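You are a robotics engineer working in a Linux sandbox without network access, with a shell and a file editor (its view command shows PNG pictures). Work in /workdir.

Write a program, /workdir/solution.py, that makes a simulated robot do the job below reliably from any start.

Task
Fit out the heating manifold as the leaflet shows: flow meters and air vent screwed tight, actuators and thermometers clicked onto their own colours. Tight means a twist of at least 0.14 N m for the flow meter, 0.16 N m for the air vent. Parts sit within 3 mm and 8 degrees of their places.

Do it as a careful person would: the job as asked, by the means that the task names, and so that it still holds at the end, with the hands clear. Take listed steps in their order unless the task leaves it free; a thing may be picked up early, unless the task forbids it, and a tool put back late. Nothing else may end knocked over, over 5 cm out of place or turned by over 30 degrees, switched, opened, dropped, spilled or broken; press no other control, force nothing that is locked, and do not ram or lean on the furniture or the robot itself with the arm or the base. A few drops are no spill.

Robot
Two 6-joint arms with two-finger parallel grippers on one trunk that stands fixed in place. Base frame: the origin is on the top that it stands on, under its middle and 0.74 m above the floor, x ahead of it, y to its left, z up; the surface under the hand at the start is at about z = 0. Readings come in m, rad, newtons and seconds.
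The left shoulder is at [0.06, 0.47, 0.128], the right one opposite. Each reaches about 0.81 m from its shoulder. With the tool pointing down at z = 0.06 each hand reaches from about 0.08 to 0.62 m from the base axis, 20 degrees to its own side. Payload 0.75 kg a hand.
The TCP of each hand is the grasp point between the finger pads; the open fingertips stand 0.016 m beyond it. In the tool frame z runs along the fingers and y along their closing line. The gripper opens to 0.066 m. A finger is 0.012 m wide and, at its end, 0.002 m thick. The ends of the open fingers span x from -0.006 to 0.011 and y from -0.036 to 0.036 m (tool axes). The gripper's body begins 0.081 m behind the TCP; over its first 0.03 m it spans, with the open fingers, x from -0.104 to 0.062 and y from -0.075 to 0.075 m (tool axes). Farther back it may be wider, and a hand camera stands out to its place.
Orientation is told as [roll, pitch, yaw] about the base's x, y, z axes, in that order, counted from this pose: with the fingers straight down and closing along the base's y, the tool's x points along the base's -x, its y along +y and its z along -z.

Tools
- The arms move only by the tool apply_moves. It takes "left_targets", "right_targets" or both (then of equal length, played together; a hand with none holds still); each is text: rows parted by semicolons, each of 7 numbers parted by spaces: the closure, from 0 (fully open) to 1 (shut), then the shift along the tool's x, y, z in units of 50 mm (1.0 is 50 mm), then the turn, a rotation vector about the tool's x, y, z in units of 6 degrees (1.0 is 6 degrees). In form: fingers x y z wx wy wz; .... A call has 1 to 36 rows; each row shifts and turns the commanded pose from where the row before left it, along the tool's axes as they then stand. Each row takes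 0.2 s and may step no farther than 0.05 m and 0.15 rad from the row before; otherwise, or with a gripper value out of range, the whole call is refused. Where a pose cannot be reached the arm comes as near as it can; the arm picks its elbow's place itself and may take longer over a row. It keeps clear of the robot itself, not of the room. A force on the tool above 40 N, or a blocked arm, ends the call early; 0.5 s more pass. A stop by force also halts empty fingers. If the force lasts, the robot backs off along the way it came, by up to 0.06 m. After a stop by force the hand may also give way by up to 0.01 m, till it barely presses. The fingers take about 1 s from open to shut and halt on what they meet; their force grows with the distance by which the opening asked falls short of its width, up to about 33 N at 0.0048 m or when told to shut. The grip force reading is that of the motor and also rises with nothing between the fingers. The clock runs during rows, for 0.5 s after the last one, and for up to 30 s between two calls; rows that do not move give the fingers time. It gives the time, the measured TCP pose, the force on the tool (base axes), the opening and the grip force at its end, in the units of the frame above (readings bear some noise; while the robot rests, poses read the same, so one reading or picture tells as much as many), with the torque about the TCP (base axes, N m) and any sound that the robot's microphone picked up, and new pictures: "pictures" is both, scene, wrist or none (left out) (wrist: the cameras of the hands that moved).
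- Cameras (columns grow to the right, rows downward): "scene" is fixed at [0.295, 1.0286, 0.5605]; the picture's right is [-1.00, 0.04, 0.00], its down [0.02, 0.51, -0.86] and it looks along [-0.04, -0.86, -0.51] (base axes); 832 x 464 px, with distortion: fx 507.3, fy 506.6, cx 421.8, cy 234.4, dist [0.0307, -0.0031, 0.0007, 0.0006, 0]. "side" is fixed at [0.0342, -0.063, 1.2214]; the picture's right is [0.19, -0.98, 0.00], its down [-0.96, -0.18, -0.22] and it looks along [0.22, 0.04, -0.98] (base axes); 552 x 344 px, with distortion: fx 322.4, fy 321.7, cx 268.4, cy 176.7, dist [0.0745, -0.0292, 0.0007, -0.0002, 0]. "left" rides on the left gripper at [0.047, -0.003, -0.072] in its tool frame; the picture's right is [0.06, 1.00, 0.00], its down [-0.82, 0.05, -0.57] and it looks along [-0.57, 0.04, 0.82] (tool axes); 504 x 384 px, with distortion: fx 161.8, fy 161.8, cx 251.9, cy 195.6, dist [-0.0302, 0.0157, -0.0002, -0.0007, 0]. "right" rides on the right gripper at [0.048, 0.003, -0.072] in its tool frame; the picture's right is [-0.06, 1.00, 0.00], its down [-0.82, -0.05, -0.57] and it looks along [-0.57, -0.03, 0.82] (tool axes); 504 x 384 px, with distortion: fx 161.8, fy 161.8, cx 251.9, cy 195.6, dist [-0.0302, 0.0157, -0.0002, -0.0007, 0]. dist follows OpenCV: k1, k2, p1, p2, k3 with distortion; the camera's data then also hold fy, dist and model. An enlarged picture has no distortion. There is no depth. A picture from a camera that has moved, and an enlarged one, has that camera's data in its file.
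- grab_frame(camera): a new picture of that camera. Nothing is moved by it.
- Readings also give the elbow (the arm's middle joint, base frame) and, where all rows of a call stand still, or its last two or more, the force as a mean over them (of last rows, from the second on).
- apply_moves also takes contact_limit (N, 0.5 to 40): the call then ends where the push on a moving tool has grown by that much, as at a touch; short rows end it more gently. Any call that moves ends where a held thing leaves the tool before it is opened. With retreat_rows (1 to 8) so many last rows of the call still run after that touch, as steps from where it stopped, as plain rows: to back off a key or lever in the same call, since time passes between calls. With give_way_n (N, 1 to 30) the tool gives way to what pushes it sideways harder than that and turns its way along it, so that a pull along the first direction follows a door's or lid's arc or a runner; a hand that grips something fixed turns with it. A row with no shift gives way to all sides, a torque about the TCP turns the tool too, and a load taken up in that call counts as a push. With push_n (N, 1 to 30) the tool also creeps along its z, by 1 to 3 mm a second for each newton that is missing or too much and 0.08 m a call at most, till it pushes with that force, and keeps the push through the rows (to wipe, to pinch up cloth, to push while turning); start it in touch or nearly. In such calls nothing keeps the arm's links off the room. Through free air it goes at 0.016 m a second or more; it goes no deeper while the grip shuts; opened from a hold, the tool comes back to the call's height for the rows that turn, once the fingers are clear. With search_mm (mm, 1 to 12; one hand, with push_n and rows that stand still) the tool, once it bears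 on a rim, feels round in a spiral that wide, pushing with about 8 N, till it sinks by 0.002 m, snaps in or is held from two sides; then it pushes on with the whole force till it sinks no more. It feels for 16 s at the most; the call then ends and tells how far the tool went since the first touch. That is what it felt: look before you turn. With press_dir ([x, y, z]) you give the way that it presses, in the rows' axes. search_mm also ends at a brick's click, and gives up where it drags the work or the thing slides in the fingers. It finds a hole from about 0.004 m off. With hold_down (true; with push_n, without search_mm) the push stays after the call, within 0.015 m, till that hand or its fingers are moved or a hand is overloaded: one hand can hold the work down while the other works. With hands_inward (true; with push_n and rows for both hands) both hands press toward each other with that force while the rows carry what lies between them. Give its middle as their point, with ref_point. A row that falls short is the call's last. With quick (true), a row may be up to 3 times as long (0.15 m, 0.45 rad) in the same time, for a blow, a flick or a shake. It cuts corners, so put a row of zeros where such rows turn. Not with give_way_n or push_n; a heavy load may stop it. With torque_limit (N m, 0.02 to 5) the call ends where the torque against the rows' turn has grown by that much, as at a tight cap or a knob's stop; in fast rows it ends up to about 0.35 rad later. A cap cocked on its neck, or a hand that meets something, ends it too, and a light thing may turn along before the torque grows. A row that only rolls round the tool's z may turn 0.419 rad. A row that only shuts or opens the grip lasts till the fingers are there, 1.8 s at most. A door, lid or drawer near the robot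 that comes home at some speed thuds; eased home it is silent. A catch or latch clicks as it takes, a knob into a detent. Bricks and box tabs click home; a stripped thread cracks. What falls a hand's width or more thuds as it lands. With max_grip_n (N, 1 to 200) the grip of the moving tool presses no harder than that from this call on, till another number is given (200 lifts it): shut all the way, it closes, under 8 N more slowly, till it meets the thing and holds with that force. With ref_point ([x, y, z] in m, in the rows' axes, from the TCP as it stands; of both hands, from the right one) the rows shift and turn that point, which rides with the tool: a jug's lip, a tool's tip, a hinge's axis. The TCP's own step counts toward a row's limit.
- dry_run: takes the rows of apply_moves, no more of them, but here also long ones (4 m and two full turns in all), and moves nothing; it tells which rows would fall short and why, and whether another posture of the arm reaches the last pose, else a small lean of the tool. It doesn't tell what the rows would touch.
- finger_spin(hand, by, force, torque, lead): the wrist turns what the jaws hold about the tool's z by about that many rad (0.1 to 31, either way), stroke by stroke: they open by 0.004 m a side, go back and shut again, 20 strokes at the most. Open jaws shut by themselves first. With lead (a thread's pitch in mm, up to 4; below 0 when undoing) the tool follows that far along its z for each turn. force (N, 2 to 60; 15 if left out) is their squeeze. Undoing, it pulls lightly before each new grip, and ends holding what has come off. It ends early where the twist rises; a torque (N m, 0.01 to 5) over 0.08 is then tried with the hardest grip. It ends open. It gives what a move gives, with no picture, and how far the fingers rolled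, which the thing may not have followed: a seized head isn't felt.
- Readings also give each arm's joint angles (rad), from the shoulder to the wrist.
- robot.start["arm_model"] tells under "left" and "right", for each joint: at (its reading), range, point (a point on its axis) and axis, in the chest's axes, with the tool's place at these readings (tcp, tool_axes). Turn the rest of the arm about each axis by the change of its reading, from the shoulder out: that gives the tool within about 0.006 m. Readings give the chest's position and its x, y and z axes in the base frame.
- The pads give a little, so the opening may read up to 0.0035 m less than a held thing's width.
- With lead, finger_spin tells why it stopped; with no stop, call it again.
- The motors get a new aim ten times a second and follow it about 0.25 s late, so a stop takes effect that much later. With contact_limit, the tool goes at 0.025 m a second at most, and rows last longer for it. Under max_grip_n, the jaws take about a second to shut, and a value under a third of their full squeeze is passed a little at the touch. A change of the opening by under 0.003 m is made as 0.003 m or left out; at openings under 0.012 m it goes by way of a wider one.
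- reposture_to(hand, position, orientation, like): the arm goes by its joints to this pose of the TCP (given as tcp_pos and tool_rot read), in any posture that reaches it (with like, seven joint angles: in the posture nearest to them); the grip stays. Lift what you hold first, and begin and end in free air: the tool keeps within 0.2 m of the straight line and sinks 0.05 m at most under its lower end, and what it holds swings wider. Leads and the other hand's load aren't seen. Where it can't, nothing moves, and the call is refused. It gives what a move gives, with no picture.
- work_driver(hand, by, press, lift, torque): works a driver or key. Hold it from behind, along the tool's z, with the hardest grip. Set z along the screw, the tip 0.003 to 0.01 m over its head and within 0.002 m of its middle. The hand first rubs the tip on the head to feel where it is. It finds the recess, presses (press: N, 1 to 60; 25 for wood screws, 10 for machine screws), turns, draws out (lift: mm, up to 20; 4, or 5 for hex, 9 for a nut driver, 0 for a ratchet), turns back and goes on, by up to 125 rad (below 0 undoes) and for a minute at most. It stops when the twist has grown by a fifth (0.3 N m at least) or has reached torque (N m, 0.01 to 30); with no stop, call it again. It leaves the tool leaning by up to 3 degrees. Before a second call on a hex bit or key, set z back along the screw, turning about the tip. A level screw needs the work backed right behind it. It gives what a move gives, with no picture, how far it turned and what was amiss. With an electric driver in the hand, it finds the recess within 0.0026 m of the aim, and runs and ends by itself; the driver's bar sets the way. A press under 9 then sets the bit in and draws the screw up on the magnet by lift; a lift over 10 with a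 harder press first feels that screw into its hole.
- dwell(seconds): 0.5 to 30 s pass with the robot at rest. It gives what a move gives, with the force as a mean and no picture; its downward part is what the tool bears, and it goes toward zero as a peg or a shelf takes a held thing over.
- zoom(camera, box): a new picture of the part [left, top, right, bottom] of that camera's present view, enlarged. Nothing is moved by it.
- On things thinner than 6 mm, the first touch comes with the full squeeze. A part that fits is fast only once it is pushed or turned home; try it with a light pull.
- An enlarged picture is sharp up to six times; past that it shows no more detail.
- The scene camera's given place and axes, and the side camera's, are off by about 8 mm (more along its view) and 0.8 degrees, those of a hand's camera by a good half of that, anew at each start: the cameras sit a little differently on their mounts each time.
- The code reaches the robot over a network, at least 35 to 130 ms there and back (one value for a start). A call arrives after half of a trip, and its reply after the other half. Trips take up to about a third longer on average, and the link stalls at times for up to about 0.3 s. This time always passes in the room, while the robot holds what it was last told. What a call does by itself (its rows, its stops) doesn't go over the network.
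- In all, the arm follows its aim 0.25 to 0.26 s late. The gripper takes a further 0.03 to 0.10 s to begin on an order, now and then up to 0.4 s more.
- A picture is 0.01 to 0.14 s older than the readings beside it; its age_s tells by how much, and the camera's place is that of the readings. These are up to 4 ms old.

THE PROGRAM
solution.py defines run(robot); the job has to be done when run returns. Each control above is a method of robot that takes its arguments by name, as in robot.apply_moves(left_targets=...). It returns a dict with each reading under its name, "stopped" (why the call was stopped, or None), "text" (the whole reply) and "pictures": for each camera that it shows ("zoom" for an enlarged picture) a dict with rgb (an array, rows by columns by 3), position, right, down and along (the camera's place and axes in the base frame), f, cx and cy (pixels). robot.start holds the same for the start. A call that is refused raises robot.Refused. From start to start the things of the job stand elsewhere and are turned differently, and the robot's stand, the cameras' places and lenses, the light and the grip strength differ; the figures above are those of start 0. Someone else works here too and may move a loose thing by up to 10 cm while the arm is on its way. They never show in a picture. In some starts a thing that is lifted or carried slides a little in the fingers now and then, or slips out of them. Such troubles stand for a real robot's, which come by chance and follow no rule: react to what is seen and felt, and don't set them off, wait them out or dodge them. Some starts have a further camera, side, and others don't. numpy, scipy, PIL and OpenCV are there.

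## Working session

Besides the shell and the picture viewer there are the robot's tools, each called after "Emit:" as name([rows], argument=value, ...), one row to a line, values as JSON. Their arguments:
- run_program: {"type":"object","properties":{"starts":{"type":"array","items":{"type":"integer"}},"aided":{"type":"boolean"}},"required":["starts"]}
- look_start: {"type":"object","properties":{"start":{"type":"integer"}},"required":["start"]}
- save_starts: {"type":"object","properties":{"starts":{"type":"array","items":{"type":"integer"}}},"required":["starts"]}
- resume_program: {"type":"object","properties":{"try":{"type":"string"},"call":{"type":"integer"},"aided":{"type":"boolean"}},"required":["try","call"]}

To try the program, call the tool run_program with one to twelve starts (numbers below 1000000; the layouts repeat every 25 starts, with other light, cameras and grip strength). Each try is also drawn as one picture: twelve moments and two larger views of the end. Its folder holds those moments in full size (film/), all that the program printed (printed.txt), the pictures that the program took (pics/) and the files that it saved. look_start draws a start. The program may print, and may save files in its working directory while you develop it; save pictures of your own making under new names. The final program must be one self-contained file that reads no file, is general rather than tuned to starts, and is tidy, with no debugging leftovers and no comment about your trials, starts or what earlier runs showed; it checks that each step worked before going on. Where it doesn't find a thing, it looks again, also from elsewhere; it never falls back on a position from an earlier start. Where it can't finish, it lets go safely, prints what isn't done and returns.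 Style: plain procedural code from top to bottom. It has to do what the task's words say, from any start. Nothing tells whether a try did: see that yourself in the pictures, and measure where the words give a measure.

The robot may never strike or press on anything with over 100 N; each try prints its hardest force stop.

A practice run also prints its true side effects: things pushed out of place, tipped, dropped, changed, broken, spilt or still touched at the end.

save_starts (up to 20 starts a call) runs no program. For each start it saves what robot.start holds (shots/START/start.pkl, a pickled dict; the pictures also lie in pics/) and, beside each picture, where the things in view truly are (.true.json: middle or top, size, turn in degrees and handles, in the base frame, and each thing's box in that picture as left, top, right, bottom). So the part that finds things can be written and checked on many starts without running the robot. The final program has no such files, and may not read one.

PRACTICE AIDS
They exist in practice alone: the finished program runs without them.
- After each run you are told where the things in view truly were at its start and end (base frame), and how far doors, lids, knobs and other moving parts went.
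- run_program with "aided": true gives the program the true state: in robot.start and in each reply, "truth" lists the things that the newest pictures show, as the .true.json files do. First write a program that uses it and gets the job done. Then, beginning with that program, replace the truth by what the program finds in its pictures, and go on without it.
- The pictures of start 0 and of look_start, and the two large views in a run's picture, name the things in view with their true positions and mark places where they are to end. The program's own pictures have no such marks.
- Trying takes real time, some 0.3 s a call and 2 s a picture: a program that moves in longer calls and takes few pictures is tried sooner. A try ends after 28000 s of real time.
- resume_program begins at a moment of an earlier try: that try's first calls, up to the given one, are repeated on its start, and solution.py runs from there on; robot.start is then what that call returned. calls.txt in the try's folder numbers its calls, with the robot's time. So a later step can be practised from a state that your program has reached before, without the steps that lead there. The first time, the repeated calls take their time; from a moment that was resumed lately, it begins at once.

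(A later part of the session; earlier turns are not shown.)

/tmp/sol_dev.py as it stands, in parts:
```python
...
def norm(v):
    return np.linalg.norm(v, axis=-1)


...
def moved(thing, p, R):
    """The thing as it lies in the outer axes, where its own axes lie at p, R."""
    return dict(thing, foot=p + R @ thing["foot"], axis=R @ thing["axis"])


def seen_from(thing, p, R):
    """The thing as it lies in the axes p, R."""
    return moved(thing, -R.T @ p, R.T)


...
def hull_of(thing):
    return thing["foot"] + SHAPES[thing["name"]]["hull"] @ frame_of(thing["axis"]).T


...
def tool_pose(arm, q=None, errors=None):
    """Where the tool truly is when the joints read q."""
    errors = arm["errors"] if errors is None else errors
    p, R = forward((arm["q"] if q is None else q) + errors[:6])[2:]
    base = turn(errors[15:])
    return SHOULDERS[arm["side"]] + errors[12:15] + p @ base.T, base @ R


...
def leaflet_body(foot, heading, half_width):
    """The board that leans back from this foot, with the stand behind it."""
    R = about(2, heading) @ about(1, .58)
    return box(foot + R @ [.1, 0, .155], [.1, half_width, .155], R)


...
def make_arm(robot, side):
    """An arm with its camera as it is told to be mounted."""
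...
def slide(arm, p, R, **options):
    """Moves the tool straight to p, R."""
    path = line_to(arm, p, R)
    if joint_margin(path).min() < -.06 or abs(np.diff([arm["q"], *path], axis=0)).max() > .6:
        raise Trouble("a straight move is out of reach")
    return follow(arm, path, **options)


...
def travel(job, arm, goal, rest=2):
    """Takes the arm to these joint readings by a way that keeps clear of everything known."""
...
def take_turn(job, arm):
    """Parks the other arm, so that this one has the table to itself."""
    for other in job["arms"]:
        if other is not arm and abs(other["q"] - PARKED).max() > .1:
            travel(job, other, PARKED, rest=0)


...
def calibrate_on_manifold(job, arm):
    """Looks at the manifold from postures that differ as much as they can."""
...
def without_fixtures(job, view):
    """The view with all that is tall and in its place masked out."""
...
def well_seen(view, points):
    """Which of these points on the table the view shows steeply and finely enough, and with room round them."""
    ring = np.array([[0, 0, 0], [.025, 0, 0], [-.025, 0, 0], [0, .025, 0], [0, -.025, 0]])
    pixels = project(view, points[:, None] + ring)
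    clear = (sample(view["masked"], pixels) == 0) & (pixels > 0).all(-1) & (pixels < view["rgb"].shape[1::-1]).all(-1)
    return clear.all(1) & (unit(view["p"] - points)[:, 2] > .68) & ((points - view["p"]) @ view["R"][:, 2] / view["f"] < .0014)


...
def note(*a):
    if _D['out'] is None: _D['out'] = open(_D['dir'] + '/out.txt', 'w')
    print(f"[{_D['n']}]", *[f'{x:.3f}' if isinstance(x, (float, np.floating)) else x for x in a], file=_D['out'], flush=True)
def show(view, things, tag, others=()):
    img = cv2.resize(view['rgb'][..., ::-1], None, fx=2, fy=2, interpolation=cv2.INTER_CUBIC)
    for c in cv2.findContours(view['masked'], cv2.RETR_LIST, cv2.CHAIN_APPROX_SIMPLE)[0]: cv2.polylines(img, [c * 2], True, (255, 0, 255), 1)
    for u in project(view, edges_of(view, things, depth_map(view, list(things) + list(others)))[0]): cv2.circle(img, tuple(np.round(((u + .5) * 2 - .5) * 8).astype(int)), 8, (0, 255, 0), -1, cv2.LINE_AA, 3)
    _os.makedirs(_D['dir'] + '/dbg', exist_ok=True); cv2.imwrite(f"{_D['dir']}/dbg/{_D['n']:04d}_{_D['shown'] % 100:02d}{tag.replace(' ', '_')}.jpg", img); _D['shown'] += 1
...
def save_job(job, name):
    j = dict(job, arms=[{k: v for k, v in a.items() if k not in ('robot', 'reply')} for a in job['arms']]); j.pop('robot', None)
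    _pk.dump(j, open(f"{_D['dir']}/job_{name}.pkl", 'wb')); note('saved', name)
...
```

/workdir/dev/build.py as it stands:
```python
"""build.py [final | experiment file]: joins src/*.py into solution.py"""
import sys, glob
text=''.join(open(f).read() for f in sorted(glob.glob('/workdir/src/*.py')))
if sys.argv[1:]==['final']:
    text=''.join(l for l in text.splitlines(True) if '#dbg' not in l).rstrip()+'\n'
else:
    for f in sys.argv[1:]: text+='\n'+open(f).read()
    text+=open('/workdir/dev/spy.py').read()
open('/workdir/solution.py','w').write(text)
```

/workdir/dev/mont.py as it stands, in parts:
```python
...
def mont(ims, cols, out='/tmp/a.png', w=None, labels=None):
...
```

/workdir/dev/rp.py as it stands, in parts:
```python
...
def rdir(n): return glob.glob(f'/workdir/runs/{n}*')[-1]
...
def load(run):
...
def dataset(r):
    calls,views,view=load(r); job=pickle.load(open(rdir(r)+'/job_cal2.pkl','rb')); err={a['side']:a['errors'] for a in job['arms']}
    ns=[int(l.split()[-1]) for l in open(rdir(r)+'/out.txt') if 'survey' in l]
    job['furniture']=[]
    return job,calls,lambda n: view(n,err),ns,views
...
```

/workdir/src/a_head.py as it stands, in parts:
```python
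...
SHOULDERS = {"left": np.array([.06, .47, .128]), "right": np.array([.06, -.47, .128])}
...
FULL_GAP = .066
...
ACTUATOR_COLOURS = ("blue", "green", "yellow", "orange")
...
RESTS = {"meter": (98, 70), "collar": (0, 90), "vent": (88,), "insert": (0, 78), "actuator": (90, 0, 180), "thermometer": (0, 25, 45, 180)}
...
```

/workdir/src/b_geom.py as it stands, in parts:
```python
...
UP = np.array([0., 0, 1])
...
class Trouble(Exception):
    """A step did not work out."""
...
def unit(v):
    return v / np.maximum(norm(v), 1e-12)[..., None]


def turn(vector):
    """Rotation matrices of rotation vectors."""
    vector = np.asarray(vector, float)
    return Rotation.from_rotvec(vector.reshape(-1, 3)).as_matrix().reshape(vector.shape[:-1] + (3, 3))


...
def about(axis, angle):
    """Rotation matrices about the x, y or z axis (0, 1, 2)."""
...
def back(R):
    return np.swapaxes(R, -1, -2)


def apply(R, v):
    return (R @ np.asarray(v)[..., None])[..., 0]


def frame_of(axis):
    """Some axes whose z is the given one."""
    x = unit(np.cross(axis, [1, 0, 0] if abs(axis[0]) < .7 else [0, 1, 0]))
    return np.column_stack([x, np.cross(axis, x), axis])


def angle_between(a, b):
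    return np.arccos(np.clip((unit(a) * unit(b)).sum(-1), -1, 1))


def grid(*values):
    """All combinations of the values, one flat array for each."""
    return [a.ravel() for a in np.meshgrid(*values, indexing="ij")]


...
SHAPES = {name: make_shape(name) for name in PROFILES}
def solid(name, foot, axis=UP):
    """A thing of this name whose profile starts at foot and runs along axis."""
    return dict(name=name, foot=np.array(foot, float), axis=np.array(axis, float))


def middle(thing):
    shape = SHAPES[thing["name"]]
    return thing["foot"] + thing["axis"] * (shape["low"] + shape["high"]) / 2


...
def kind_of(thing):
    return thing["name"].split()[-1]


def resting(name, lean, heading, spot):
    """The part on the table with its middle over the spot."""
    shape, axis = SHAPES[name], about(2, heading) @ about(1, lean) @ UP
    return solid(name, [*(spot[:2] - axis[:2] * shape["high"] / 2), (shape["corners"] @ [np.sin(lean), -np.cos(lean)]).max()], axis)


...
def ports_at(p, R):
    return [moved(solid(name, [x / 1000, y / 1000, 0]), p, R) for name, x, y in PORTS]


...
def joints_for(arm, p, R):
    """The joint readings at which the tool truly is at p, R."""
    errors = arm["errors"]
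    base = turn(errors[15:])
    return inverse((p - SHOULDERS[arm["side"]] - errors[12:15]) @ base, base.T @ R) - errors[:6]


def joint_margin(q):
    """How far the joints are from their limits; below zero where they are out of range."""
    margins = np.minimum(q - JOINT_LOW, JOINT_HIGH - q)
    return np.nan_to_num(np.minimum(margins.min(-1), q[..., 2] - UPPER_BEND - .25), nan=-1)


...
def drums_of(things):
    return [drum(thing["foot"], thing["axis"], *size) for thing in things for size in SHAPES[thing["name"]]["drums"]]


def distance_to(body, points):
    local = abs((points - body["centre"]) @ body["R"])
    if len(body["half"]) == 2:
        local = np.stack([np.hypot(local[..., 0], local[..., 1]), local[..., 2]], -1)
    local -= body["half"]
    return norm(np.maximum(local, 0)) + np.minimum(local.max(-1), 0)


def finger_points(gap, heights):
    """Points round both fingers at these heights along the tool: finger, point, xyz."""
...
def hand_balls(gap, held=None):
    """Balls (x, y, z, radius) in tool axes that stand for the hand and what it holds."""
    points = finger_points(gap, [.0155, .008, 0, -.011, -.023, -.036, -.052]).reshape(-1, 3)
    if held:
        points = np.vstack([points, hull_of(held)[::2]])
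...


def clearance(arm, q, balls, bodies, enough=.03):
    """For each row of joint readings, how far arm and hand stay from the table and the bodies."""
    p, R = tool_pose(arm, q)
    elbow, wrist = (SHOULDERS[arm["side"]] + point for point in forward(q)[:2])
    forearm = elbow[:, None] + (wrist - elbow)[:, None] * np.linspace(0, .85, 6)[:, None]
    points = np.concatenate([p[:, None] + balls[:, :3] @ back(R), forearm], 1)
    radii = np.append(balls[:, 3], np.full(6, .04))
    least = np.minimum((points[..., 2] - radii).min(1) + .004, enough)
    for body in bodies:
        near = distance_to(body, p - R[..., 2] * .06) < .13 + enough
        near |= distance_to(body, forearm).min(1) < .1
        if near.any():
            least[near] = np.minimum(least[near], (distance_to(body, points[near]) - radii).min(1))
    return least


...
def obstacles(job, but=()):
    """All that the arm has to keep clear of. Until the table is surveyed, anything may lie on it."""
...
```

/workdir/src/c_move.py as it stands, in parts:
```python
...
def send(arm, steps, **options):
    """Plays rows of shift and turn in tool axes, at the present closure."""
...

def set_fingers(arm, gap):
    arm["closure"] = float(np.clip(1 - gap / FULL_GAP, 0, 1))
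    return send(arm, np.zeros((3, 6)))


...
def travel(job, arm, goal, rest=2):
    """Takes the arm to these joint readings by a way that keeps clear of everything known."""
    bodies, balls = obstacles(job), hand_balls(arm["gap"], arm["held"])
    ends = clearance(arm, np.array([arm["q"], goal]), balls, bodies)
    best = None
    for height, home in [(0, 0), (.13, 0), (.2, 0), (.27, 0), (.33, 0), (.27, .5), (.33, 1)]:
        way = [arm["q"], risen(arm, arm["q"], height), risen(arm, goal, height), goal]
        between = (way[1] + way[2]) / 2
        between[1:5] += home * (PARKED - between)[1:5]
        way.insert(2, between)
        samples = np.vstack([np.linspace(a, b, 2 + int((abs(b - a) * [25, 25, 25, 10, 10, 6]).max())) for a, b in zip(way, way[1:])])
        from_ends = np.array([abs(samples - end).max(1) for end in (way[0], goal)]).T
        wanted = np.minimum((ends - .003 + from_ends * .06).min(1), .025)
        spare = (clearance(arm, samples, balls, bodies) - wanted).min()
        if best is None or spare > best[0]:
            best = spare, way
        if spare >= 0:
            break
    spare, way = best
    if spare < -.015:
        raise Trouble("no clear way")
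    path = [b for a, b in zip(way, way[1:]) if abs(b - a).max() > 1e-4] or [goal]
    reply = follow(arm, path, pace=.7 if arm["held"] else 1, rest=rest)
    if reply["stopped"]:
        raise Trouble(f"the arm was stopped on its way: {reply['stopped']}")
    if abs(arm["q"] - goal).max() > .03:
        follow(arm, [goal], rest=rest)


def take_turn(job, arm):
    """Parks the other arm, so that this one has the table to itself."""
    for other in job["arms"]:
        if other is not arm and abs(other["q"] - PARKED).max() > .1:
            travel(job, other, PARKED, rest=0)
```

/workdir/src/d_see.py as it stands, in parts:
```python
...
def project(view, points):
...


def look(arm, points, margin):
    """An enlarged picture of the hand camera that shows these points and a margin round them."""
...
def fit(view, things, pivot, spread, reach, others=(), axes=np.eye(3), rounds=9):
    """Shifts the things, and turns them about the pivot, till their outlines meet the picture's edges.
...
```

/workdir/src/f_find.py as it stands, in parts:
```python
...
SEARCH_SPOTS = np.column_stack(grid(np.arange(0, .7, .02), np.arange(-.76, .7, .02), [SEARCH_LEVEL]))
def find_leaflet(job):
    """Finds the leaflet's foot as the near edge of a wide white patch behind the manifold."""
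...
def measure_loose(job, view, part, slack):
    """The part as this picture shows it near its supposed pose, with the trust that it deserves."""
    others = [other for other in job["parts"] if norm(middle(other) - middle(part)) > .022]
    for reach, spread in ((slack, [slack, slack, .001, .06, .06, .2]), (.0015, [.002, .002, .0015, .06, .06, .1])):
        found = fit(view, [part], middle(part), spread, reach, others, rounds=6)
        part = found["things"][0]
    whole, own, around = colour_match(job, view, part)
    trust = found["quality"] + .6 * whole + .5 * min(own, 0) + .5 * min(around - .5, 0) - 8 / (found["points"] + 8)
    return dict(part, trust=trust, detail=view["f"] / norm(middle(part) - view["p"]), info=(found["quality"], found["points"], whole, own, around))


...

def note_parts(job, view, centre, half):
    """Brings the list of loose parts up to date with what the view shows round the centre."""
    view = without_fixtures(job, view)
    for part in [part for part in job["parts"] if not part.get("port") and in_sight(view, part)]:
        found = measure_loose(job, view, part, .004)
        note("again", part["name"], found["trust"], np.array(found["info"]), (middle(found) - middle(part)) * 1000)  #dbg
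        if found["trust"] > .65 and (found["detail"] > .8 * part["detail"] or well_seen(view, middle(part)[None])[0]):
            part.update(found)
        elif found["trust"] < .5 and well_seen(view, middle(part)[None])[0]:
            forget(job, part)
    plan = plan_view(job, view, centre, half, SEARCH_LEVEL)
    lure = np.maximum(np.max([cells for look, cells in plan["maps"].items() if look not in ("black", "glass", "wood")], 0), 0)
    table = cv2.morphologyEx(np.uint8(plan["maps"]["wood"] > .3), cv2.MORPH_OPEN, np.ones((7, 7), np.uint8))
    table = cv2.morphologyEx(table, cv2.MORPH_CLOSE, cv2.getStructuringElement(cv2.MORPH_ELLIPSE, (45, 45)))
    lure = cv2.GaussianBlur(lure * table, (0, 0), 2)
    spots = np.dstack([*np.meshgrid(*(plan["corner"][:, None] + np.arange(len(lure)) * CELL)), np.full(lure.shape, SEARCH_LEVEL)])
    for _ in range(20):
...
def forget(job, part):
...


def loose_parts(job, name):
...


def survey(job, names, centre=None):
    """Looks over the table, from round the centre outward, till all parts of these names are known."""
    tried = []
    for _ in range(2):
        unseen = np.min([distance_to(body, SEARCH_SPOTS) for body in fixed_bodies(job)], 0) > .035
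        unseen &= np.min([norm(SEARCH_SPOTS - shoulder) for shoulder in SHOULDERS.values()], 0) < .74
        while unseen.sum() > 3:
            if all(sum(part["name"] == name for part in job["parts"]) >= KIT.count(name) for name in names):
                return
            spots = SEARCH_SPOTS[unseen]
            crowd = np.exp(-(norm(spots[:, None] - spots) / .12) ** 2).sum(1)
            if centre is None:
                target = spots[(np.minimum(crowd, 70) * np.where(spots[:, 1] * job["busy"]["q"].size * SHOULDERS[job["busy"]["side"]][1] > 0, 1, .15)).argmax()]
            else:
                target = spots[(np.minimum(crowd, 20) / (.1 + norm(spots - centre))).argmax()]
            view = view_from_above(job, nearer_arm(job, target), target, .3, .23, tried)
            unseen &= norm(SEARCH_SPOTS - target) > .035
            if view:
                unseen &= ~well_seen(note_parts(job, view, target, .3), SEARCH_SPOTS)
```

```bash
cd /workdir; cat > /tmp/t.py <<'E'
ims=[];labs=[]
for r,c in (('012_start1',[.37,.11,.015]),('012_start5',[.327,-.39,.015])):
    job,calls,view,ns,views=dataset(r); j2=pickle.load(open(rdir(r)+'/job_parts.pkl','rb')); job.update(leaflet=j2['leaflet'],surveyed=True,parts=j2['parts'])
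    c=np.array(c)
    for n in ns:
        arm,v=view(n); u=project(v,c)
        if (u>0).all() and (u<[504,384]).all() and norm(v['p']-c)<.4: ims.append(f'/tmp/rp/{r}/'+[f for f in sorted(os.listdir('/tmp/rp/'+r)) if f.startswith('%04d'%n)][0]); labs.append(r+' %d'%n+str(well_seen(without_fixtures(job,v),c[None])))
mont(ims[:6],3,w=600,labels=labs[:6])
E
./rx /tmp/t.py; grep -E "thermometer|insert" /tmp/rp/out.txt | grep -E "\[ ?(3[5-9][0-9]\.[0-9]+ +1[01][0-9]|32[0-9]\.[0-9]+ +-3[89])" | head
```

```text
[71] found valve insert 0.927 [ 0.69 50.    0.62  0.    0.8 ] [ 327.56 -390.78   15.94] [-0.02 -0.02  1.  ]
```

View /tmp/a.png

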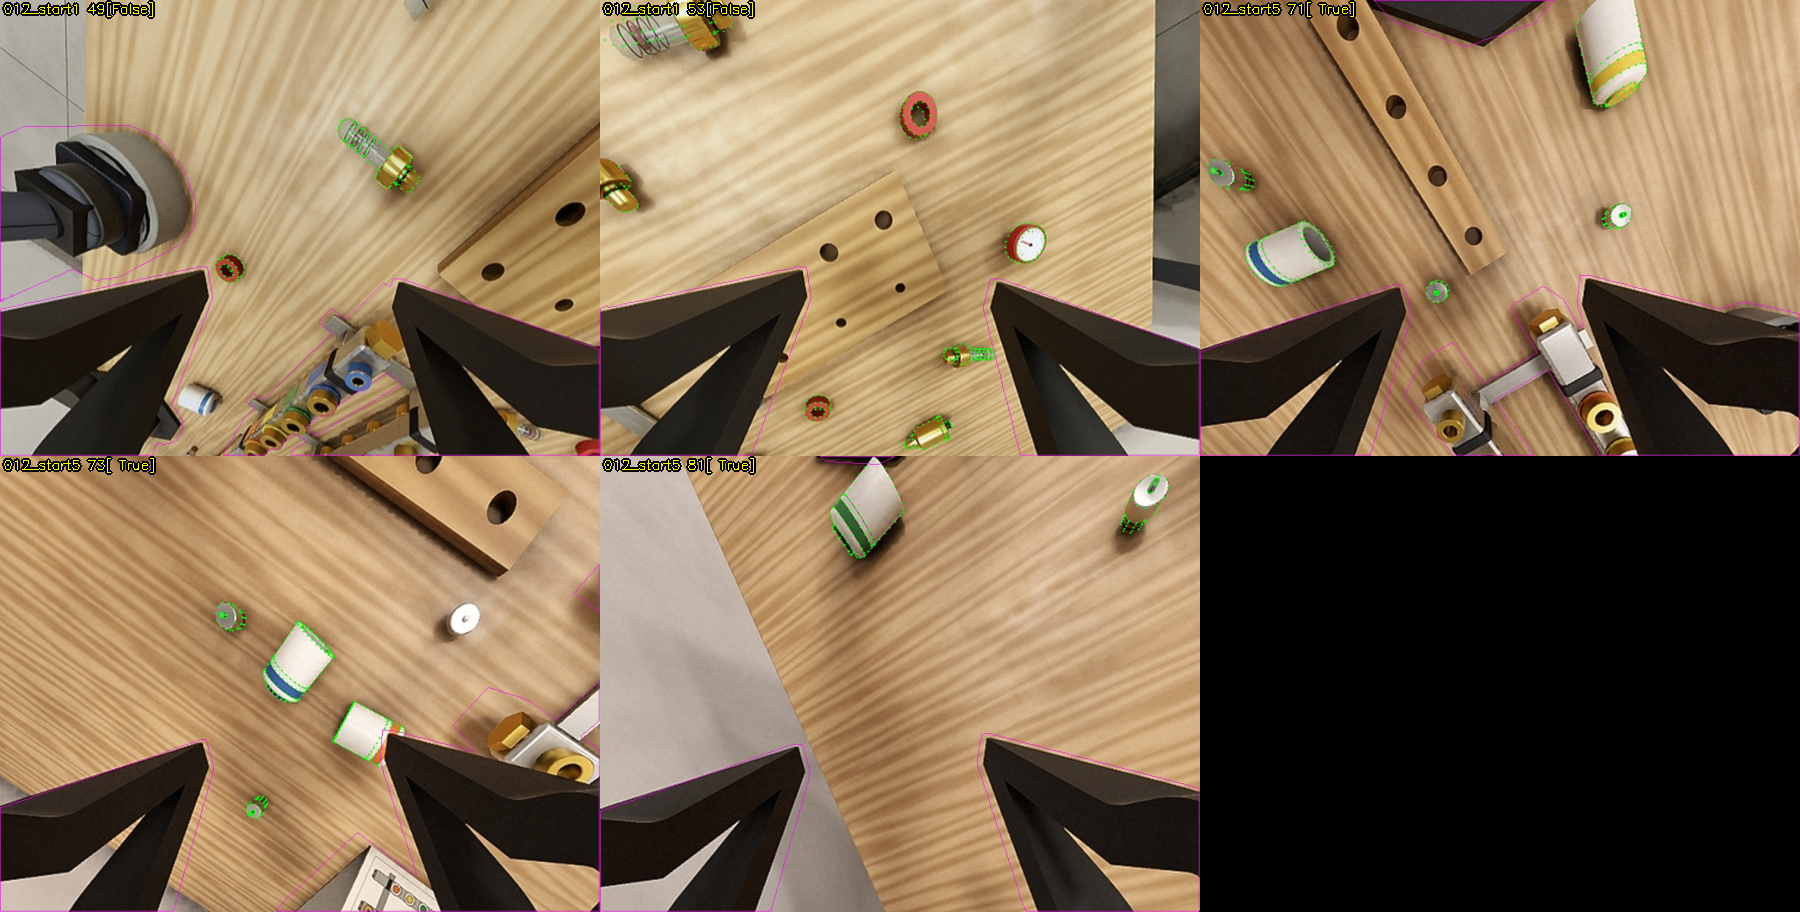

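```bash
cd /workdir; python3 - <<'E'
s=open('src/f_find.py').read()
s=s.replace('.5 * min(around - .5, 0)','.3 * min(around, 0)').replace('''elif found["trust"] < .5 and''','''elif found["trust"] < .45 and''')
s=s.replace('''spots[:, 1] * job["busy"]["q"].size * SHOULDERS[job["busy"]["side"]][1] > 0''','''spots[:, 1] * SHOULDERS[job["busy"]][1] > 0''')
open('src/f_find.py','w').write(s)
s=open('src/c_move.py').read()
s=s.replace('''    """Parks the other arm, so that this one has the table to itself."""
''','''    """Parks the other arm, so that this one has the table to itself."""
    job["busy"] = arm["side"]
''')
s=s.replace('''def set_fingers(arm, gap):
    arm["closure"] = float(np.clip(1 - gap / FULL_GAP, 0, 1))
    return send(arm, np.zeros((3, 6)))
''','''def closure_for(gap):
    return float(np.clip(1 - gap / FULL_GAP, 0, 1))


def set_fingers(arm, gap):
    arm["closure"] = closure_for(gap)
    return send(arm, np.zeros((3, 6)))
''')
s=s.replace('''bodies, balls = obstacles(job), hand_balls(arm["gap"], arm["held"])''','''bodies, balls = obstacles(job), hand_balls(max(arm["gap"], FULL_GAP * (1 - arm["closure"])), arm["held"])''')
open('src/c_move.py','w').write(s)
s=open('src/b_geom.py').read()
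s=s.replace('''    """Some axes whose z is the given one."""
    x = unit(np.cross(axis, [1, 0, 0] if abs(axis[0]) < .7 else [0, 1, 0]))
    return np.column_stack([x, np.cross(axis, x), axis])''','''    """Axes whose z is the given one and whose y is level."""
    heading = np.arctan2(axis[1], axis[0])
    y = np.array([-np.sin(heading), np.cos(heading), 0])
    return np.column_stack([np.cross(y, axis), y, axis])''')
s=s.replace('''(distance_to(body, points[near]) - radii).min(1))''','''(distance_to(body, points[near]) - radii).min(1) + body.get("slack", 0))''')
open('src/b_geom.py','w').write(s)
s=open('src/a_head.py').read()
s=s.replace('''KIT = (''','''# Where the fingers may hold a part, mm: width, height, and how good that is.
HOLDS = {"meter": [(23, 20.6, 0), (13.4, 40, -.2), (13.4, 50, -.4)], "collar": [(27.6, 7, 0), (27.6, 9.5, -.2)],
         "vent": [(30, 32, 0), (30, 42, 0)], "insert": [(19, 20, 0), (19, 23, -.2)],
         "actuator": [(39.2, 22, 0), (39.2, 34, 0)], "thermometer": [(38, 21, 0), (38, 25, -.2)]}
KIT = (''')
open('src/a_head.py','w').write(s)
E
cat > src/g_plan.py <<'E'
# ---------------------------------------------------------------- choosing grasps

PICK_RISE = .055
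SPARE_GAP = .014


def make_grasps(name):
    """The ways in which the part can lie between the fingers, each as the part in tool axes."""
    grasps = []
    for width, height, merit in HOLDS[name.split()[-1]]:
        width, height = width / 1000, height / 1000
        fingers = finger_points(width, np.linspace(.0155, -.05, 14)).reshape(-1, 3)
        for depth, angle in zip(*grid([.011, .005, -.001], np.radians(np.arange(-142.5, 143, 7.5)))):
            axis = np.array([np.sin(angle), 0, -np.cos(angle)])
            grasp = solid(name, [.002, 0, depth] - axis * height, axis)
            wider = [body for body in drums_of([grasp]) if body["half"][0] > width / 2 + .002]
            if all(distance_to(body, fingers).min() > .002 for body in wider):
                grasps.append(dict(grasp, width=width, R=np.column_stack([np.cross([0, 1, 0], axis), [0, 1, 0], axis]),
                                   merit=merit - 30 * max(depth - .005, 0) - .25 * min(abs(angle), 1.6)))
    return grasps


GRASPS = {name: make_grasps(name) for name in KIT}


def pose_for(held, goal, R):
    """The tool's pose, with axes near R, that brings what it holds to the goal."""
    axis = R @ held["axis"]
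    R = turn(unit(np.cross(axis, goal["axis"])) * angle_between(axis, goal["axis"])) @ R
    return goal["foot"] - R @ held["foot"], R


def ways_to_hold(arm, part, rise, bodies, grasps, wanted=None):
    """For each grasp the best joint readings to hold the part as it lies, with room above; scores from 0 to 2, or below 0."""
    index, azimuth = grid(np.arange(len(grasps)) if wanted is None else np.flatnonzero(wanted), np.arange(24) * np.pi / 12)
    R = frame_of(part["axis"]) @ about(2, azimuth) @ back(np.array([grasp["R"] for grasp in grasps]))[index]
    index, R = index[R[:, 2, 2] < -.4], R[R[:, 2, 2] < -.4]
    p = part["foot"] - apply(R, np.array([grasp["foot"] for grasp in grasps])[index])
    q = np.array([joints_for(arm, p + UP * rise * share, R) for share in (0, .4, 1)])
    margin = joint_margin(q).min(0)
    room = np.where(margin > .02, .02, -1)
    widths = np.array([grasp["width"] for grasp in grasps])[index]
    for width in set(widths):
        for level in q:
            some = (widths == width) & (room > .004)
            if some.any():
                room[some] = np.minimum(room[some], clearance(arm, level[some], hand_balls(width + SPARE_GAP), bodies, .02))
    scores = np.where(room > .004, np.sqrt(np.clip((room - .004) / .012, 0, 1)) + np.sqrt(np.clip(margin / .25, 0, 1)), -1)
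    best, joints = np.full(len(grasps), -1.), np.zeros((len(grasps), 6))
    for k in np.argsort(scores - .04 * abs(np.nan_to_num(q[0][:, [3, 5]])).sum(1)):
        if scores[k] > 0:
            best[index[k]], joints[index[k]] = scores[k], q[0, k]
    return best, joints


def ways_to_pick(job, arm, part, wanted=None, but=None):
    return ways_to_hold(arm, part, PICK_RISE, obstacles(job, [but or part]), GRASPS[part["name"]], wanted)


def bodies_round(job, goal):
    """The obstacles near a place on the manifold. The fingers may come close to what the part is set on."""
    return [dict(body, slack=.004 * (norm((body["centre"] - goal["foot"])[:2]) < .006)) for body in obstacles(job)]


def ways_to_mount(job, arm, goal, grasps, wanted=None):
    return ways_to_hold(arm, goal, MOUNTS[kind_of(goal)]["travel"] + .02, bodies_round(job, goal), grasps, wanted)


def best_pair(name, first, second):
    """The best grasp that suits two places: its score, the grasp, and the joint readings at both."""
    worth = np.minimum(first[0], second[0]) + .3 * (first[0] + second[0]) + [grasp["merit"] for grasp in GRASPS[name]]
    k = np.where((first[0] > 0) & (second[0] > 0), worth, -9).argmax()
    return (worth[k] if min(first[0][k], second[0][k]) > 0 else -9), GRASPS[name][k], first[1][k], second[1][k]


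def staging_places(job, part, giver, taker):
    """Free places on the table where the part could be laid down between two grasps, the likeliest first."""
    spots = SEARCH_SPOTS[(SEARCH_SPOTS[:, 0] > .07) & (abs(SEARCH_SPOTS[:, 1]) < .5)]
    room = np.min([distance_to(body, spots) for body in obstacles(job, [part])], 0) - SHAPES[part["name"]]["high"] / 2
    reach = np.max([abs(norm(spots - SHOULDERS[arm["side"]]) - .38) for arm in (giver, taker)], 0)
    worth = np.where(room > .02, np.minimum(room, .06) - .5 * reach - .03 * norm(spots - middle(part)), -9)
    lean = np.radians(RESTS[kind_of(part)][0])
    for _ in range(5):
        spot = spots[worth.argmax()]
        if worth.max() < -8:
            return
        worth[norm(spots - spot) < .06] = -9
        homeward = SHOULDERS[taker["side"]] - spot
        for swing in (0, .6, -.6, 1.2, -1.2) if lean else (0,):
            yield resting(part["name"], lean, np.arctan2(homeward[1], homeward[0]) + swing, spot)


def plan_carry(job, goal):
    """Chooses a loose part, an arm and a grasp to bring it to the goal, or else to a better place on the table."""
    name, plans = goal["name"], []
    mounts = [ways_to_mount(job, arm, goal, GRASPS[name]) for arm in job["arms"]]
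    picks = [(part, arm, mount, ways_to_pick(job, arm, part)) for part in loose_parts(job, name) for arm, mount in zip(job["arms"], mounts)]
    for part, arm, mount, pick in picks:
        worth, *way = best_pair(name, pick, mount)
        plans.append((worth - .4 * part.get("failures", 0), arm, part, goal, *way))
    note("plan", name, np.array([plan[0] for plan in plans]), "mount", np.array([m[0].max() for m in mounts]), "pick", np.array([p[3][0].max() for p in picks]))  #dbg
    for part, giver, _, pick in sorted(picks, key=lambda entry: -entry[3][0].max())[:3]:
        for taker, mount in sorted(zip(job["arms"], mounts), key=lambda entry: -entry[1][0].max()):
            for place in staging_places(job, part, giver, taker) if min(pick[0].max(), mount[0].max()) > 0 else ():
                if max(plan[0] for plan in plans) > 1.3:
                    break
                worth, *way = best_pair(name, pick, ways_to_pick(job, giver, place, pick[0] > 0, part))
                if worth > 0:
                    onward = best_pair(name, ways_to_pick(job, taker, place, mount[0] > 0, part), mount)[0]
                    plans.append((min(worth + .5, onward) - .7, giver, part, place, *way))
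    worth, *plan = max(plans, key=lambda plan: plan[0])
    if worth < -5:
        raise Trouble(f"no grasp brings a {name} to its place")
    note("   ->", worth, plan[0]["side"], middle(plan[1]) * 1000, "staging" if plan[2] is not goal else "direct", plan[3]["width"], plan[3]["foot"] * 1000, np.degrees(np.arctan2(plan[3]["axis"][0], -plan[3]["axis"][2])))  #dbg
    return plan


E
python3 - <<'E'
s=open('/workdir/src/a_head.py').read()
s=s.replace('''KIT = (''','''# For each kind of part: how far its foot lies above the port's top when it is home, and how far it travels on the way in.
MOUNTS = {"meter": dict(level=-.014, travel=.014), "collar": dict(level=.0133, travel=.042), "vent": dict(level=-.0128, travel=.0128),
          "insert": dict(level=-.014, travel=.014), "actuator": dict(level=-.0133, travel=.031), "thermometer": dict(level=-.0145, travel=.0145)}
KIT = (''')
open('/workdir/src/a_head.py','w').write(s)
E
cat > dev/t_plan.py <<'E'
for r in SETS[int(sys.argv[1]):int(sys.argv[2])]:
    job=pickle.load(open(rdir(r)+'/job_parts.pkl','rb')); ports=ports_at(*job['manifold']); note(r)
    order=[('flow meter',k) for k in (3,2,1,0)]+[('collar',k) for k in (3,2,1,0)]+[('air vent',8)]+[('valve insert',k) for k in (4,5,6,7)]+[(c+' actuator',4+k) for k,c in enumerate(ACTUATOR_COLOURS)]+[('red thermometer',9),('blue thermometer',10)]
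    t=time.time(); out=[]
    for name,k in order:
        goal=solid(name,ports[k]['foot']+UP*MOUNTS[name.split()[-1]]['level'])
        if not loose_parts(job,name): continue
        for tries in range(3):
            try: arm,part,place,grasp,q0,q1=plan_carry(job,goal)
            except Trouble as e: out.append(name+' FAIL'); break
            forget(job,part)
            if place is goal: job['parts'].append(dict(goal,port=True)); break
            job['parts'].append(place); out.append(name+' relay')
    print(r,int(time.time()-t),out)
E
./rx dev/t_plan.py 0 6; head -48 /tmp/rp/out.txt | cut -c1-170
```

```text
011_start6 48 ['flow meter relay', 'flow meter relay']
012_start1 47 ['flow meter relay', 'air vent relay', 'blue actuator relay']
012_start2 47 ['flow meter relay']
012_start3 46 ['air vent relay', 'orange actuator relay']
012_start5 44 []
012_start7 42 []
[0] 011_start6
[0] plan flow meter [ 1.44 -9.    0.81 -9.    2.16 -9.   -9.   -9.  ] mount [2. 2.] pick [ 1.81  1.53  1.87 -1.    1.88 -1.    1.82 -1.  ]
[0]    -> 2.156 left [428.99 178.94  13.09] direct 0.023 [19.84  0.   21.3 ] -60.000
[0] plan flow meter [ 1.46 -9.    1.2  -9.   -9.   -9.  ] mount [2. 2.] pick [ 1.81  1.53  1.87 -1.    1.82 -1.  ]
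[0]    -> 1.464 left [102.01 265.62  12.07] direct 0.023 [19.84  0.   21.3 ] -60.000
[0] plan flow meter [ 1.2 -9.  -9.  -9. ] mount [2. 2.] pick [ 1.87 -1.    1.82 -1.  ]
[0]    -> 1.599 left [272.1  410.7   12.84] staging 0.023 [-18.42   0.     8.31] 97.500
[0] plan flow meter [-9.  -9.   2.3 -9. ] mount [2. 2.] pick [ 1.82 -1.    1.83 -1.  ]
[0]    -> 2.299 left [420.   420.    10.97] direct 0.023 [-12.57   0.    25.57] 45.000
[0] plan flow meter [-9. -9.] mount [2. 2.] pick [ 1.82 -1.  ]
[0]    -> 1.599 left [529.86 188.04  11.52] staging 0.023 [-18.42   0.     8.31] 97.500
[0] plan flow meter [ 2.3 -9. ] mount [2. 2.] pick [ 1.83 -1.  ]
[0]    -> 2.299 left [420.   420.    10.97] direct 0.023 [-12.57   0.    25.57] 45.000
[0] plan collar [ 1.4   2.26  1.39 -9.    1.4  -9.    1.2   2.31] mount [1.3  1.91] pick [ 1.6   1.59  1.63 -1.    1.63 -1.    1.31  1.63]
[0]    -> 2.315 right [436.89 -97.81   6.58] direct 0.028 [ 2.   0.  20.5] 0.000
[0] plan collar [ 1.81  2.26  1.83 -9.    1.83 -9.  ] mount [1.63 1.91] pick [ 1.6   1.59  1.63 -1.    1.63 -1.  ]
[0]    -> 2.260 right [140.57  92.27   6.22] direct 0.028 [ 2.   0.  20.5] 0.000
[0] plan collar [ 2.04 -9.    2.11 -9.  ] mount [1.89 1.91] pick [ 1.63 -1.    1.63 -1.  ]
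[0]    -> 2.108 left [381.06 310.     6.47] direct 0.028 [-1.64  0.   19.78] 22.500
[0] plan collar [ 2.26 -9.  ] mount [1.91 1.91] pick [ 1.63 -1.  ]
[0]    -> 2.258 left [577.06 296.06   6.41] direct 0.028 [ 0.76  0.   20.42] 7.500
[0] plan air vent [-9.    2.02] mount [-1.  2.] pick [1.91 1.53]
[0]    -> 2.024 right [422.42  17.86  15.  ] direct 0.030 [-25.71   0.    27.  ] 60.000
[0] plan valve insert [ 2.2   2.45  2.33  2.44 -9.    2.43 -9.    2.46] mount [1.66 1.66] pick [ 1.58  2.    2.    2.   -1.    2.   -1.    2.  ]
[0]    -> 2.461 right [ 418.71 -431.66   16.14] direct 0.019 [ 2.  0. 25.] 0.000
[0] plan valve insert [ 2.2   2.45  2.33  2.44 -9.    2.43] mount [1.65 1.66] pick [ 1.58  2.    2.    2.   -1.    2.  ]
[0]    -> 2.450 right [ 145.79 -215.31   15.16] direct 0.019 [ 2.  0. 25.] 0.000
[0] plan valve insert [ 2.33  2.44 -9.    2.43] mount [1.59 1.66] pick [ 2.  2. -1.  2.]
[0]    -> 2.440 right [  78.98 -168.16   15.65] direct 0.019 [ 2.  0. 25.] 0.000
[0] plan valve insert [-9.    2.43] mount [1.55 1.66] pick [-1.  2.]
[0]    -> 2.431 right [ 185.92 -424.24   15.97] direct 0.019 [-0.61  0.   24.83] 7.500
[0] plan blue actuator [-9.   2.9] mount [2. 2.] pick [-1.  2.]
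[0]    -> 2.901 right [ 445.16 -514.8    20.84] direct 0.039 [26.04  0.   29.04] -45.000
[0] plan green actuator [-9.    2.25] mount [2. 2.] pick [-1.  2.]
[0]    -> 2.253 right [ 394.5  -365.82   19.05] direct 0.039 [-13.56   0.    26.56] 45.000
[0] plan yellow actuator [-9.    2.82] mount [2. 2.] pick [-1.  2.]
[0]    -> 2.824 right [ 104.86 -330.06   18.85] direct 0.039 [26.04  0.   35.04] -45.000
[0] plan orange actuator [-9.    2.34] mount [1.62 2.  ] pick [-1.  2.]
[0]    -> 2.339 right [ 137.71 -625.13   18.74] direct 0.039 [31.44  0.   28.  ] -60.000
[0] plan red thermometer [ 2.99 -9.  ] mount [2. 2.] pick [ 2. -1.]
[0]    -> 2.994 left [466.32 246.05   9.99] direct 0.038 [ 2.  0. 32.] 0.000
[0] plan blue thermometer [ 3.01 -9.  ] mount [2. 2.] pick [ 2. -1.]
[0]    -> 3.009 left [400.41  95.63  13.19] direct 0.038 [ 2.  0. 32.] 0.000
[0] 012_start1
[0] plan flow meter [ 2.3  -9.    2.59  2.52  2.29 -9.   -9.   -9.  ] mount [2. 2.] pick [ 1.85  1.18  2.    1.98  1.81 -1.    1.53 -1.  ]
[0]    -> 2.591 left [142.45 255.11  18.55] direct 0.013 [33.73  0.   35.35] -52.500
[0] plan flow meter [ 2.35 -9.    2.31 -9.   -9.   -9.  ] mount [2. 2.] pick [ 1.85  1.18  1.81 -1.    1.53 -1.  ]
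[0]    -> 2.350 left [169.53 160.91  12.52] direct 0.023 [-10.54   0.    27.34] 37.500
```

```bash
cd /workdir; cat > src/h_handle.py <<'E'
# ---------------------------------------------------------------- picking and laying down

def settle(arm, held, goal, tolerance, tries=3, sideways=False):
    """Brings the foot of what the tool holds to the goal, correcting for what the joints' friction leaves."""
    p, R = pose_for(held, goal, tool_pose(arm)[1])
    for _ in range(tries):
        reply = slide(arm, p, R, rest=1, pace=.5)
        miss = moved(held, *tool_pose(arm))["foot"] - goal["foot"]
        note("  settle", miss * 1000)  #dbg
        if reply["stopped"] or norm(miss[:2] if sideways else miss) < tolerance:
            break
    return reply


def raised(thing, height):
    return dict(thing, foot=thing["foot"] + UP * height)


def pick(job, arm, part, grasp, q):
    """Looks at the part once more from just above, grips it and lifts it."""
    planned, (p, R) = dict(part), tool_pose(arm, q)
    take_turn(job, arm)
    arm["closure"] = closure_for(grasp["width"] + SPARE_GAP)
    travel(job, arm, joints_for(arm, p + UP * PICK_RISE, R))
    part["trust"] = 0
    note_parts(job, look(arm, middle(part), .075), middle(part), .12, part)
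    if not part["trust"] or norm(middle(part) - middle(planned)) > .008 or angle_between(part["axis"], planned["axis"]) > .2:
        raise Trouble("the part is not where it was")
    settle(arm, grasp, raised(part, .022), .002, 1)
    if settle(arm, grasp, part, .0015, 2)["stopped"]:
        slide(arm, p + UP * PICK_RISE, R)
        raise Trouble("the fingers met something")
    set_fingers(arm, 0)
    held = seen_from(part, *tool_pose(arm))
    note("  gripped", arm["gap"] * 1000, arm["reply"][arm["side"] + "_gripper_force"], held["foot"] * 1000, held["axis"], grasp["foot"] * 1000)  #dbg
    arm["held"] = dict(solid(part["name"], held["foot"] * [1, 0, 1], unit(held["axis"] * [1, 0, 1])), width=grasp["width"])
    forget(job, part)
    slide(arm, p + UP * PICK_RISE, R, pace=.5, rest=1)
    check_grip(arm)


def check_grip(arm):
    if not -.006 < arm["gap"] - arm["held"]["width"] < .004:
        raise Trouble("the part is not in the fingers as it should be")


def measure_held(job, arm, view):
    """Finds how the part lies in the fingers."""
    p, R = tool_pose(arm)
    pad, best = p + R @ [.002, 0, .006], None
    for slip, swing in [(0, 0)] + sorted(zip(*grid([0, .006, -.006, .012, -.012], [0, .2, -.2, .45, -.45])), key=lambda s: abs(s[0]) * 40 + abs(s[1]))[1:]:
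        held, spin = moved(arm["held"], p, R), turn(R[:, 1] * swing)
        found = dict(things=[moved(held, pad - spin @ pad + held["axis"] * slip, spin)])
        for reach in (.002, .0007):
            found = fit(view, found["things"], pad, [.003, .001, .003, .03, .1, .03], reach, axes=R, rounds=6)
        best = max(best or found, found, key=lambda found: found["quality"])
        if best["quality"] > .6:
            break
    held = seen_from(best["things"][0], p, R)
    note("  held", best["quality"], best["points"], (held["foot"] - arm["held"]["foot"]) * 1000, np.degrees(np.cross(arm["held"]["axis"], held["axis"])), "sd", np.sqrt(np.diag(np.linalg.inv(best["information"] + np.eye(6)))) * 1000)  #dbg
    if best["quality"] > .35:
        arm["held"] = held


def fixtures(job):
    """The ports and all that is mounted on them."""
    return ports_at(*job["manifold"]) + [part for part in job["parts"] if part.get("port")]


def sight_goal(job, arm, view, goal):
    """Where the goal lies for this arm in this posture, going by the ports and parts round it."""
    near = [thing for thing in fixtures(job) if norm((thing["foot"] - goal["foot"])[:2]) < .13]
    others = [moved(arm["held"], *tool_pose(arm))] if arm["held"] else []
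    found = fit(view, near, goal["foot"], [.002] * 3 + [.004] * 3, .002, others)
    note("  goal", found["quality"], found["points"], found["motion"] * 1000, "sd", np.sqrt(np.diag(np.linalg.inv(found["information"] + np.eye(6))))[:3] * 1000); show(view, found["things"] + others, "goal")  #dbg
    return dict(goal, foot=goal["foot"] + found["motion"][:3]) if found["quality"] > .45 else goal


def hover(job, arm, goal, q):
    """Carries the part to just over its place, measures both, and returns the place as it is seen from there."""
    entry = MOUNTS[kind_of(goal)]["travel"]
    travel(job, arm, joints_for(arm, *pose_for(arm["held"], raised(goal, entry + .02), tool_pose(arm, q)[1])))
    check_grip(arm)
    view = look(arm, np.vstack([hull_of(moved(arm["held"], *tool_pose(arm))), hull_of(raised(goal, entry / 2))]), .012)
    measure_held(job, arm, view)
    return sight_goal(job, arm, view, goal)


E
python3 - <<'E'
s=open('/workdir/src/f_find.py').read()
s=s.replace('def note_parts(job, view, centre, half):','def note_parts(job, view, centre, half, aim=None):')
s=s.replace('''(found["detail"] > .8 * part["detail"] or well_seen(view, middle(part)[None])[0]):''','''(part is aim or found["detail"] > .8 * part["detail"] or well_seen(view, middle(part)[None])[0]):''')
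s=s.replace('''elif found["trust"] < .45 and well_seen(view, middle(part)[None])[0]:''','''elif found["trust"] < .45 and (part is aim or well_seen(view, middle(part)[None])[0]):''')
open('/workdir/src/f_find.py','w').write(s)
E
cat > dev/x2.py <<'E'
def prepare(robot):
    job = dict(arms=[make_arm(robot, side) for side in SHOULDERS], manifold=None, parts=[], wood=np.array([.23, .38, 5.1]),
               leaflet=leaflet_body(np.array([.42, 0, 0]), 0, .45), surveyed=False)
    for arm in job['arms']:
        calibrate_on_manifold(job, arm)
    note(job['manifold'][0] * 1000, [a['errors'] * 1000 for a in job['arms']])
    find_leaflet(job)
    survey(job, KIT)
    job['surveyed'] = True
    note('parts', len(job['parts']))
    save_job(job, 'ready')
    return job
def run(robot):
    job = prepare(robot)
    ports = ports_at(*job['manifold'])
    goal = solid('flow meter', ports[3]['foot'] + UP * MOUNTS['meter']['level'])
    arm, part, place, grasp, q0, q1 = plan_carry(job, goal)
    pick(job, arm, part, grasp, q0)
    if place is goal:
        goal = hover(job, arm, goal, q1)
        job['goal'] = goal; save_job(job, 'hover')
E
python3 dev/build.py dev/x2.py
```

```text
(no output)
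```

Emit:
run_program(starts=[5,1])

```text
start 5: the program ran to its end; ended at 217 s after 93 calls; force stops 0; side effects: wr meter3 is still touched; picture: runs/013_start5/film.png
truly, at the start (base frame, m): locking collar middle [0.507, 0.343, 0.007], turned -106.0 degrees; locking collar middle [0.365, 0.3, 0.007], turned 45.0 degrees; locking collar middle [0.438, 0.353, 0.007], turned -34.0 degrees; locking collar middle [0.409, 0.172, 0.007], turned -94.0 degrees; valve insert middle [0.326, -0.393, 0.016], turned -171.0 degrees; valve insert middle [0.067, -0.202, 0.016], turned 124.0 degrees; valve insert middle [0.239, -0.231, 0.016], turned 106.0 degrees; valve insert middle [0.482, -0.29, 0.016], turned -5.0 degrees; yellow actuator middle [0.026, -0.307, 0.02], turned 81.0 degrees; blue actuator middle [0.33, -0.323, 0.02], turned -11.0 degrees; green actuator middle [0.198, -0.556, 0.02], turned -80.0 degrees; orange actuator middle [0.342, -0.234, 0.02], turned 96.0 degrees; flow meter middle [0.286, 0.498, 0.011], turned -170.0 degrees; flow meter middle [0.034, 0.218, 0.011], turned 160.0 degrees; flow meter middle [0.315, 0.304, 0.011], turned -25.0 degrees; flow meter middle [0.376, 0.524, 0.011], turned -23.0 degrees
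truly, at the end (base frame, m): locking collar middle [0.507, 0.343, 0.007], turned -106.0 degrees; locking collar middle [0.365, 0.3, 0.007], turned 45.0 degrees; locking collar middle [0.438, 0.353, 0.007], turned -34.0 degrees; locking collar middle [0.409, 0.172, 0.007], turned -94.0 degrees; valve insert middle [0.326, -0.393, 0.016], turned -171.0 degrees; valve insert middle [0.067, -0.202, 0.016], turned 124.0 degrees; valve insert middle [0.239, -0.231, 0.016], turned 106.0 degrees; valve insert middle [0.482, -0.29, 0.016], turned -5.0 degrees; yellow actuator middle [0.026, -0.307, 0.02], turned 81.0 degrees; blue actuator middle [0.33, -0.323, 0.02], turned -11.0 degrees; green actuator middle [0.198, -0.556, 0.02], turned -80.0 degrees; orange actuator middle [0.342, -0.234, 0.02], turned 96.0 degrees; flow meter middle [0.286, 0.498, 0.011], turned -170.0 degrees; flow meter middle [0.034, 0.218, 0.011], turned 160.0 degrees; flow meter middle [0.315, 0.304, 0.011], turned -25.0 degrees; flow meter middle [0.274, -0.083, 0.138], turned 59.0 degrees

start 1: the program ran to its end; ended at 224 s after 98 calls; force stops 0; side effects: wr meter1 is still touched; picture: runs/013_start1/film.png
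truly, at the start (base frame, m): locking collar middle [0.113, -0.011, 0.007], turned -47.0 degrees; locking collar middle [0.248, 0.38, 0.007], turned -59.0 degrees; locking collar middle [0.561, 0.086, 0.007], turned 111.0 degrees; locking collar middle [0.441, 0.152, 0.007], turned -56.0 degrees; valve insert middle [0.422, -0.602, 0.016], turned 123.0 degrees; valve insert middle [0.217, -0.495, 0.016], turned -175.0 degrees; valve insert middle [0.286, -0.297, 0.016], turned -100.0 degrees; valve insert middle [0.453, -0.252, 0.016], turned -148.0 degrees; yellow actuator middle [0.396, -0.401, 0.02], turned 170.0 degrees; blue actuator middle [0.167, -0.266, 0.02], turned 19.0 degrees; green actuator middle [0.257, -0.648, 0.02], turned -115.0 degrees; orange actuator middle [0.492, -0.417, 0.02], turned 144.0 degrees; flow meter middle [0.485, 0.336, 0.011], turned 106.0 degrees; flow meter middle [0.175, 0.16, 0.011], turned -128.0 degrees; flow meter middle [0.147, 0.256, 0.011], turned -151.0 degrees; flow meter middle [0.477, 0.052, 0.011], turned -36.0 degrees
truly, at the end (base frame, m): locking collar middle [0.113, -0.011, 0.007], turned -47.0 degrees; locking collar middle [0.248, 0.38, 0.007], turned -59.0 degrees; locking collar middle [0.561, 0.086, 0.007], turned 111.0 degrees; locking collar middle [0.441, 0.152, 0.007], turned -56.0 degrees; valve insert middle [0.422, -0.602, 0.016], turned 123.0 degrees; valve insert middle [0.217, -0.495, 0.016], turned -175.0 degrees; valve insert middle [0.286, -0.297, 0.016], turned -100.0 degrees; valve insert middle [0.453, -0.252, 0.016], turned -148.0 degrees; yellow actuator middle [0.396, -0.401, 0.02], turned 170.0 degrees; blue actuator middle [0.167, -0.266, 0.02], turned 19.0 degrees; green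 actuator middle [0.257, -0.648, 0.02], turned -115.0 degrees; orange actuator middle [0.492, -0.417, 0.02], turned 144.0 degrees; flow meter middle [0.485, 0.336, 0.011], turned 106.0 degrees; flow meter middle [0.379, -0.188, 0.131], turned 99.0 degrees; flow meter middle [0.147, 0.256, 0.011], turned -151.0 degrees; flow meter middle [0.477, 0.052, 0.011], turned -36.0 degrees
```

```bash
cd /workdir; for r in 013_start5 013_start1; do grep -vE "seek|again|found" runs/$r/out.txt | cut -c1-220; done; cat > /tmp/t.py <<'E'
fs=[]
for r in ('013_start5','013_start1'):
    d=sorted(glob.glob(rdir(r)+'/dbg/*')); fs+=d[-2:]
mont(fs,2,w=900)
E
./rx /tmp/t.py
```

```text
[48] [223.3    2.87  91.96] [array([ 14.16,   2.63,  -0.54, -24.95,  26.77, -41.82,  -4.64,   0.09,  13.86, -12.29,  -9.35,  -0.5 ,   0.09,   0.63,  -0.28,  -2.22,  -5.42,   0.02]), array([  5.8 ,  -0.76,   4.09,   2.45,
[51] leaflet 0.681 -3.000 [457.3   54.87]
[55] leaflet 0.906 -3.000 [457.3   54.87]
[84] parts 19
[84] saved ready
[84] plan flow meter [ 2.29 -9.   -9.   -9.    1.8  -9.    1.41 -9.  ] mount [2. 2.] pick [ 1.9  -1.    1.41 -1.    1.83 -1.    1.8  -1.  ]
[84]    -> 2.287 left [371.21 526.05  12.13] direct 0.023 [19.84  0.   21.3 ] -60.000
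[88]   settle [ 0.47 -0.27  0.75]
[89]   settle [-0.16  0.02 -0.67]
[90]   gripped 23.400 32.900 [20.55  0.18 19.42] [-0.86 -0.   -0.5 ] [19.84  0.   21.3 ]
[93]   held 0.815 306 [-0.22  0.02  1.36] [-0.08 -0.07  0.14] sd [  2.98   1.82   0.05  17.81  23.31 999.58]
[93]   goal 0.732 280 [-0.11 -0.33  0.29 -2.65 -0.86 -4.55] sd [0.13 0.26 0.13]
[93] saved hover
[93] real s 170.526 cpu 28.610
[48] [320.1  -97.85  91.64] [array([ 14.03,   3.01,   9.88, -41.54,  20.35,  -0.35,  -2.52,   3.3 ,   1.32,   7.1 ,  -2.55,  -0.37,   0.06,   1.29,   0.38,   0.96,  -9.45,   0.02]), array([ -1.36,   4.92,  -2.49,   9.06,
[50] leaflet 0.886 -1.500 [ 556.1  -163.85]
[55] leaflet 0.910 -1.500 [ 556.1  -171.85]
[88] parts 19
[88] saved ready
[88] plan flow meter [ 2.3  -9.    2.18  1.91  2.29 -9.   -9.   -9.  ] mount [2. 2.] pick [ 1.86  1.43  1.88  1.4   1.83 -1.    1.61  0.4 ]
[88]    -> 2.299 left [169.25 158.53  11.51] direct 0.023 [18.34  0.   23.54] -52.500
[92]   settle [-0.49 -0.12 -1.6 ]
[93]   settle [ 1.33  1.4  -3.48]
[94]   settle [ 1.43  1.55 -3.47]
[95]   gripped 23.600 30.300 [19.78  1.37 20.  ] [-0.79  0.   -0.61] [18.34  0.   23.54]
[98]   held 0.636 341 [-1.13 -0.7   1.24] [ 1.02 -0.32 -1.32] sd [  1.72   0.45   0.09  46.57   8.79 998.9 ]
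[98]   goal 0.786 128 [ 0.37 -0.11 -0.03 -1.48 -1.88  1.05] sd [0.18 0.47 0.23]
[98] saved hover
[98] real s 177.060 cpu 33.290
```

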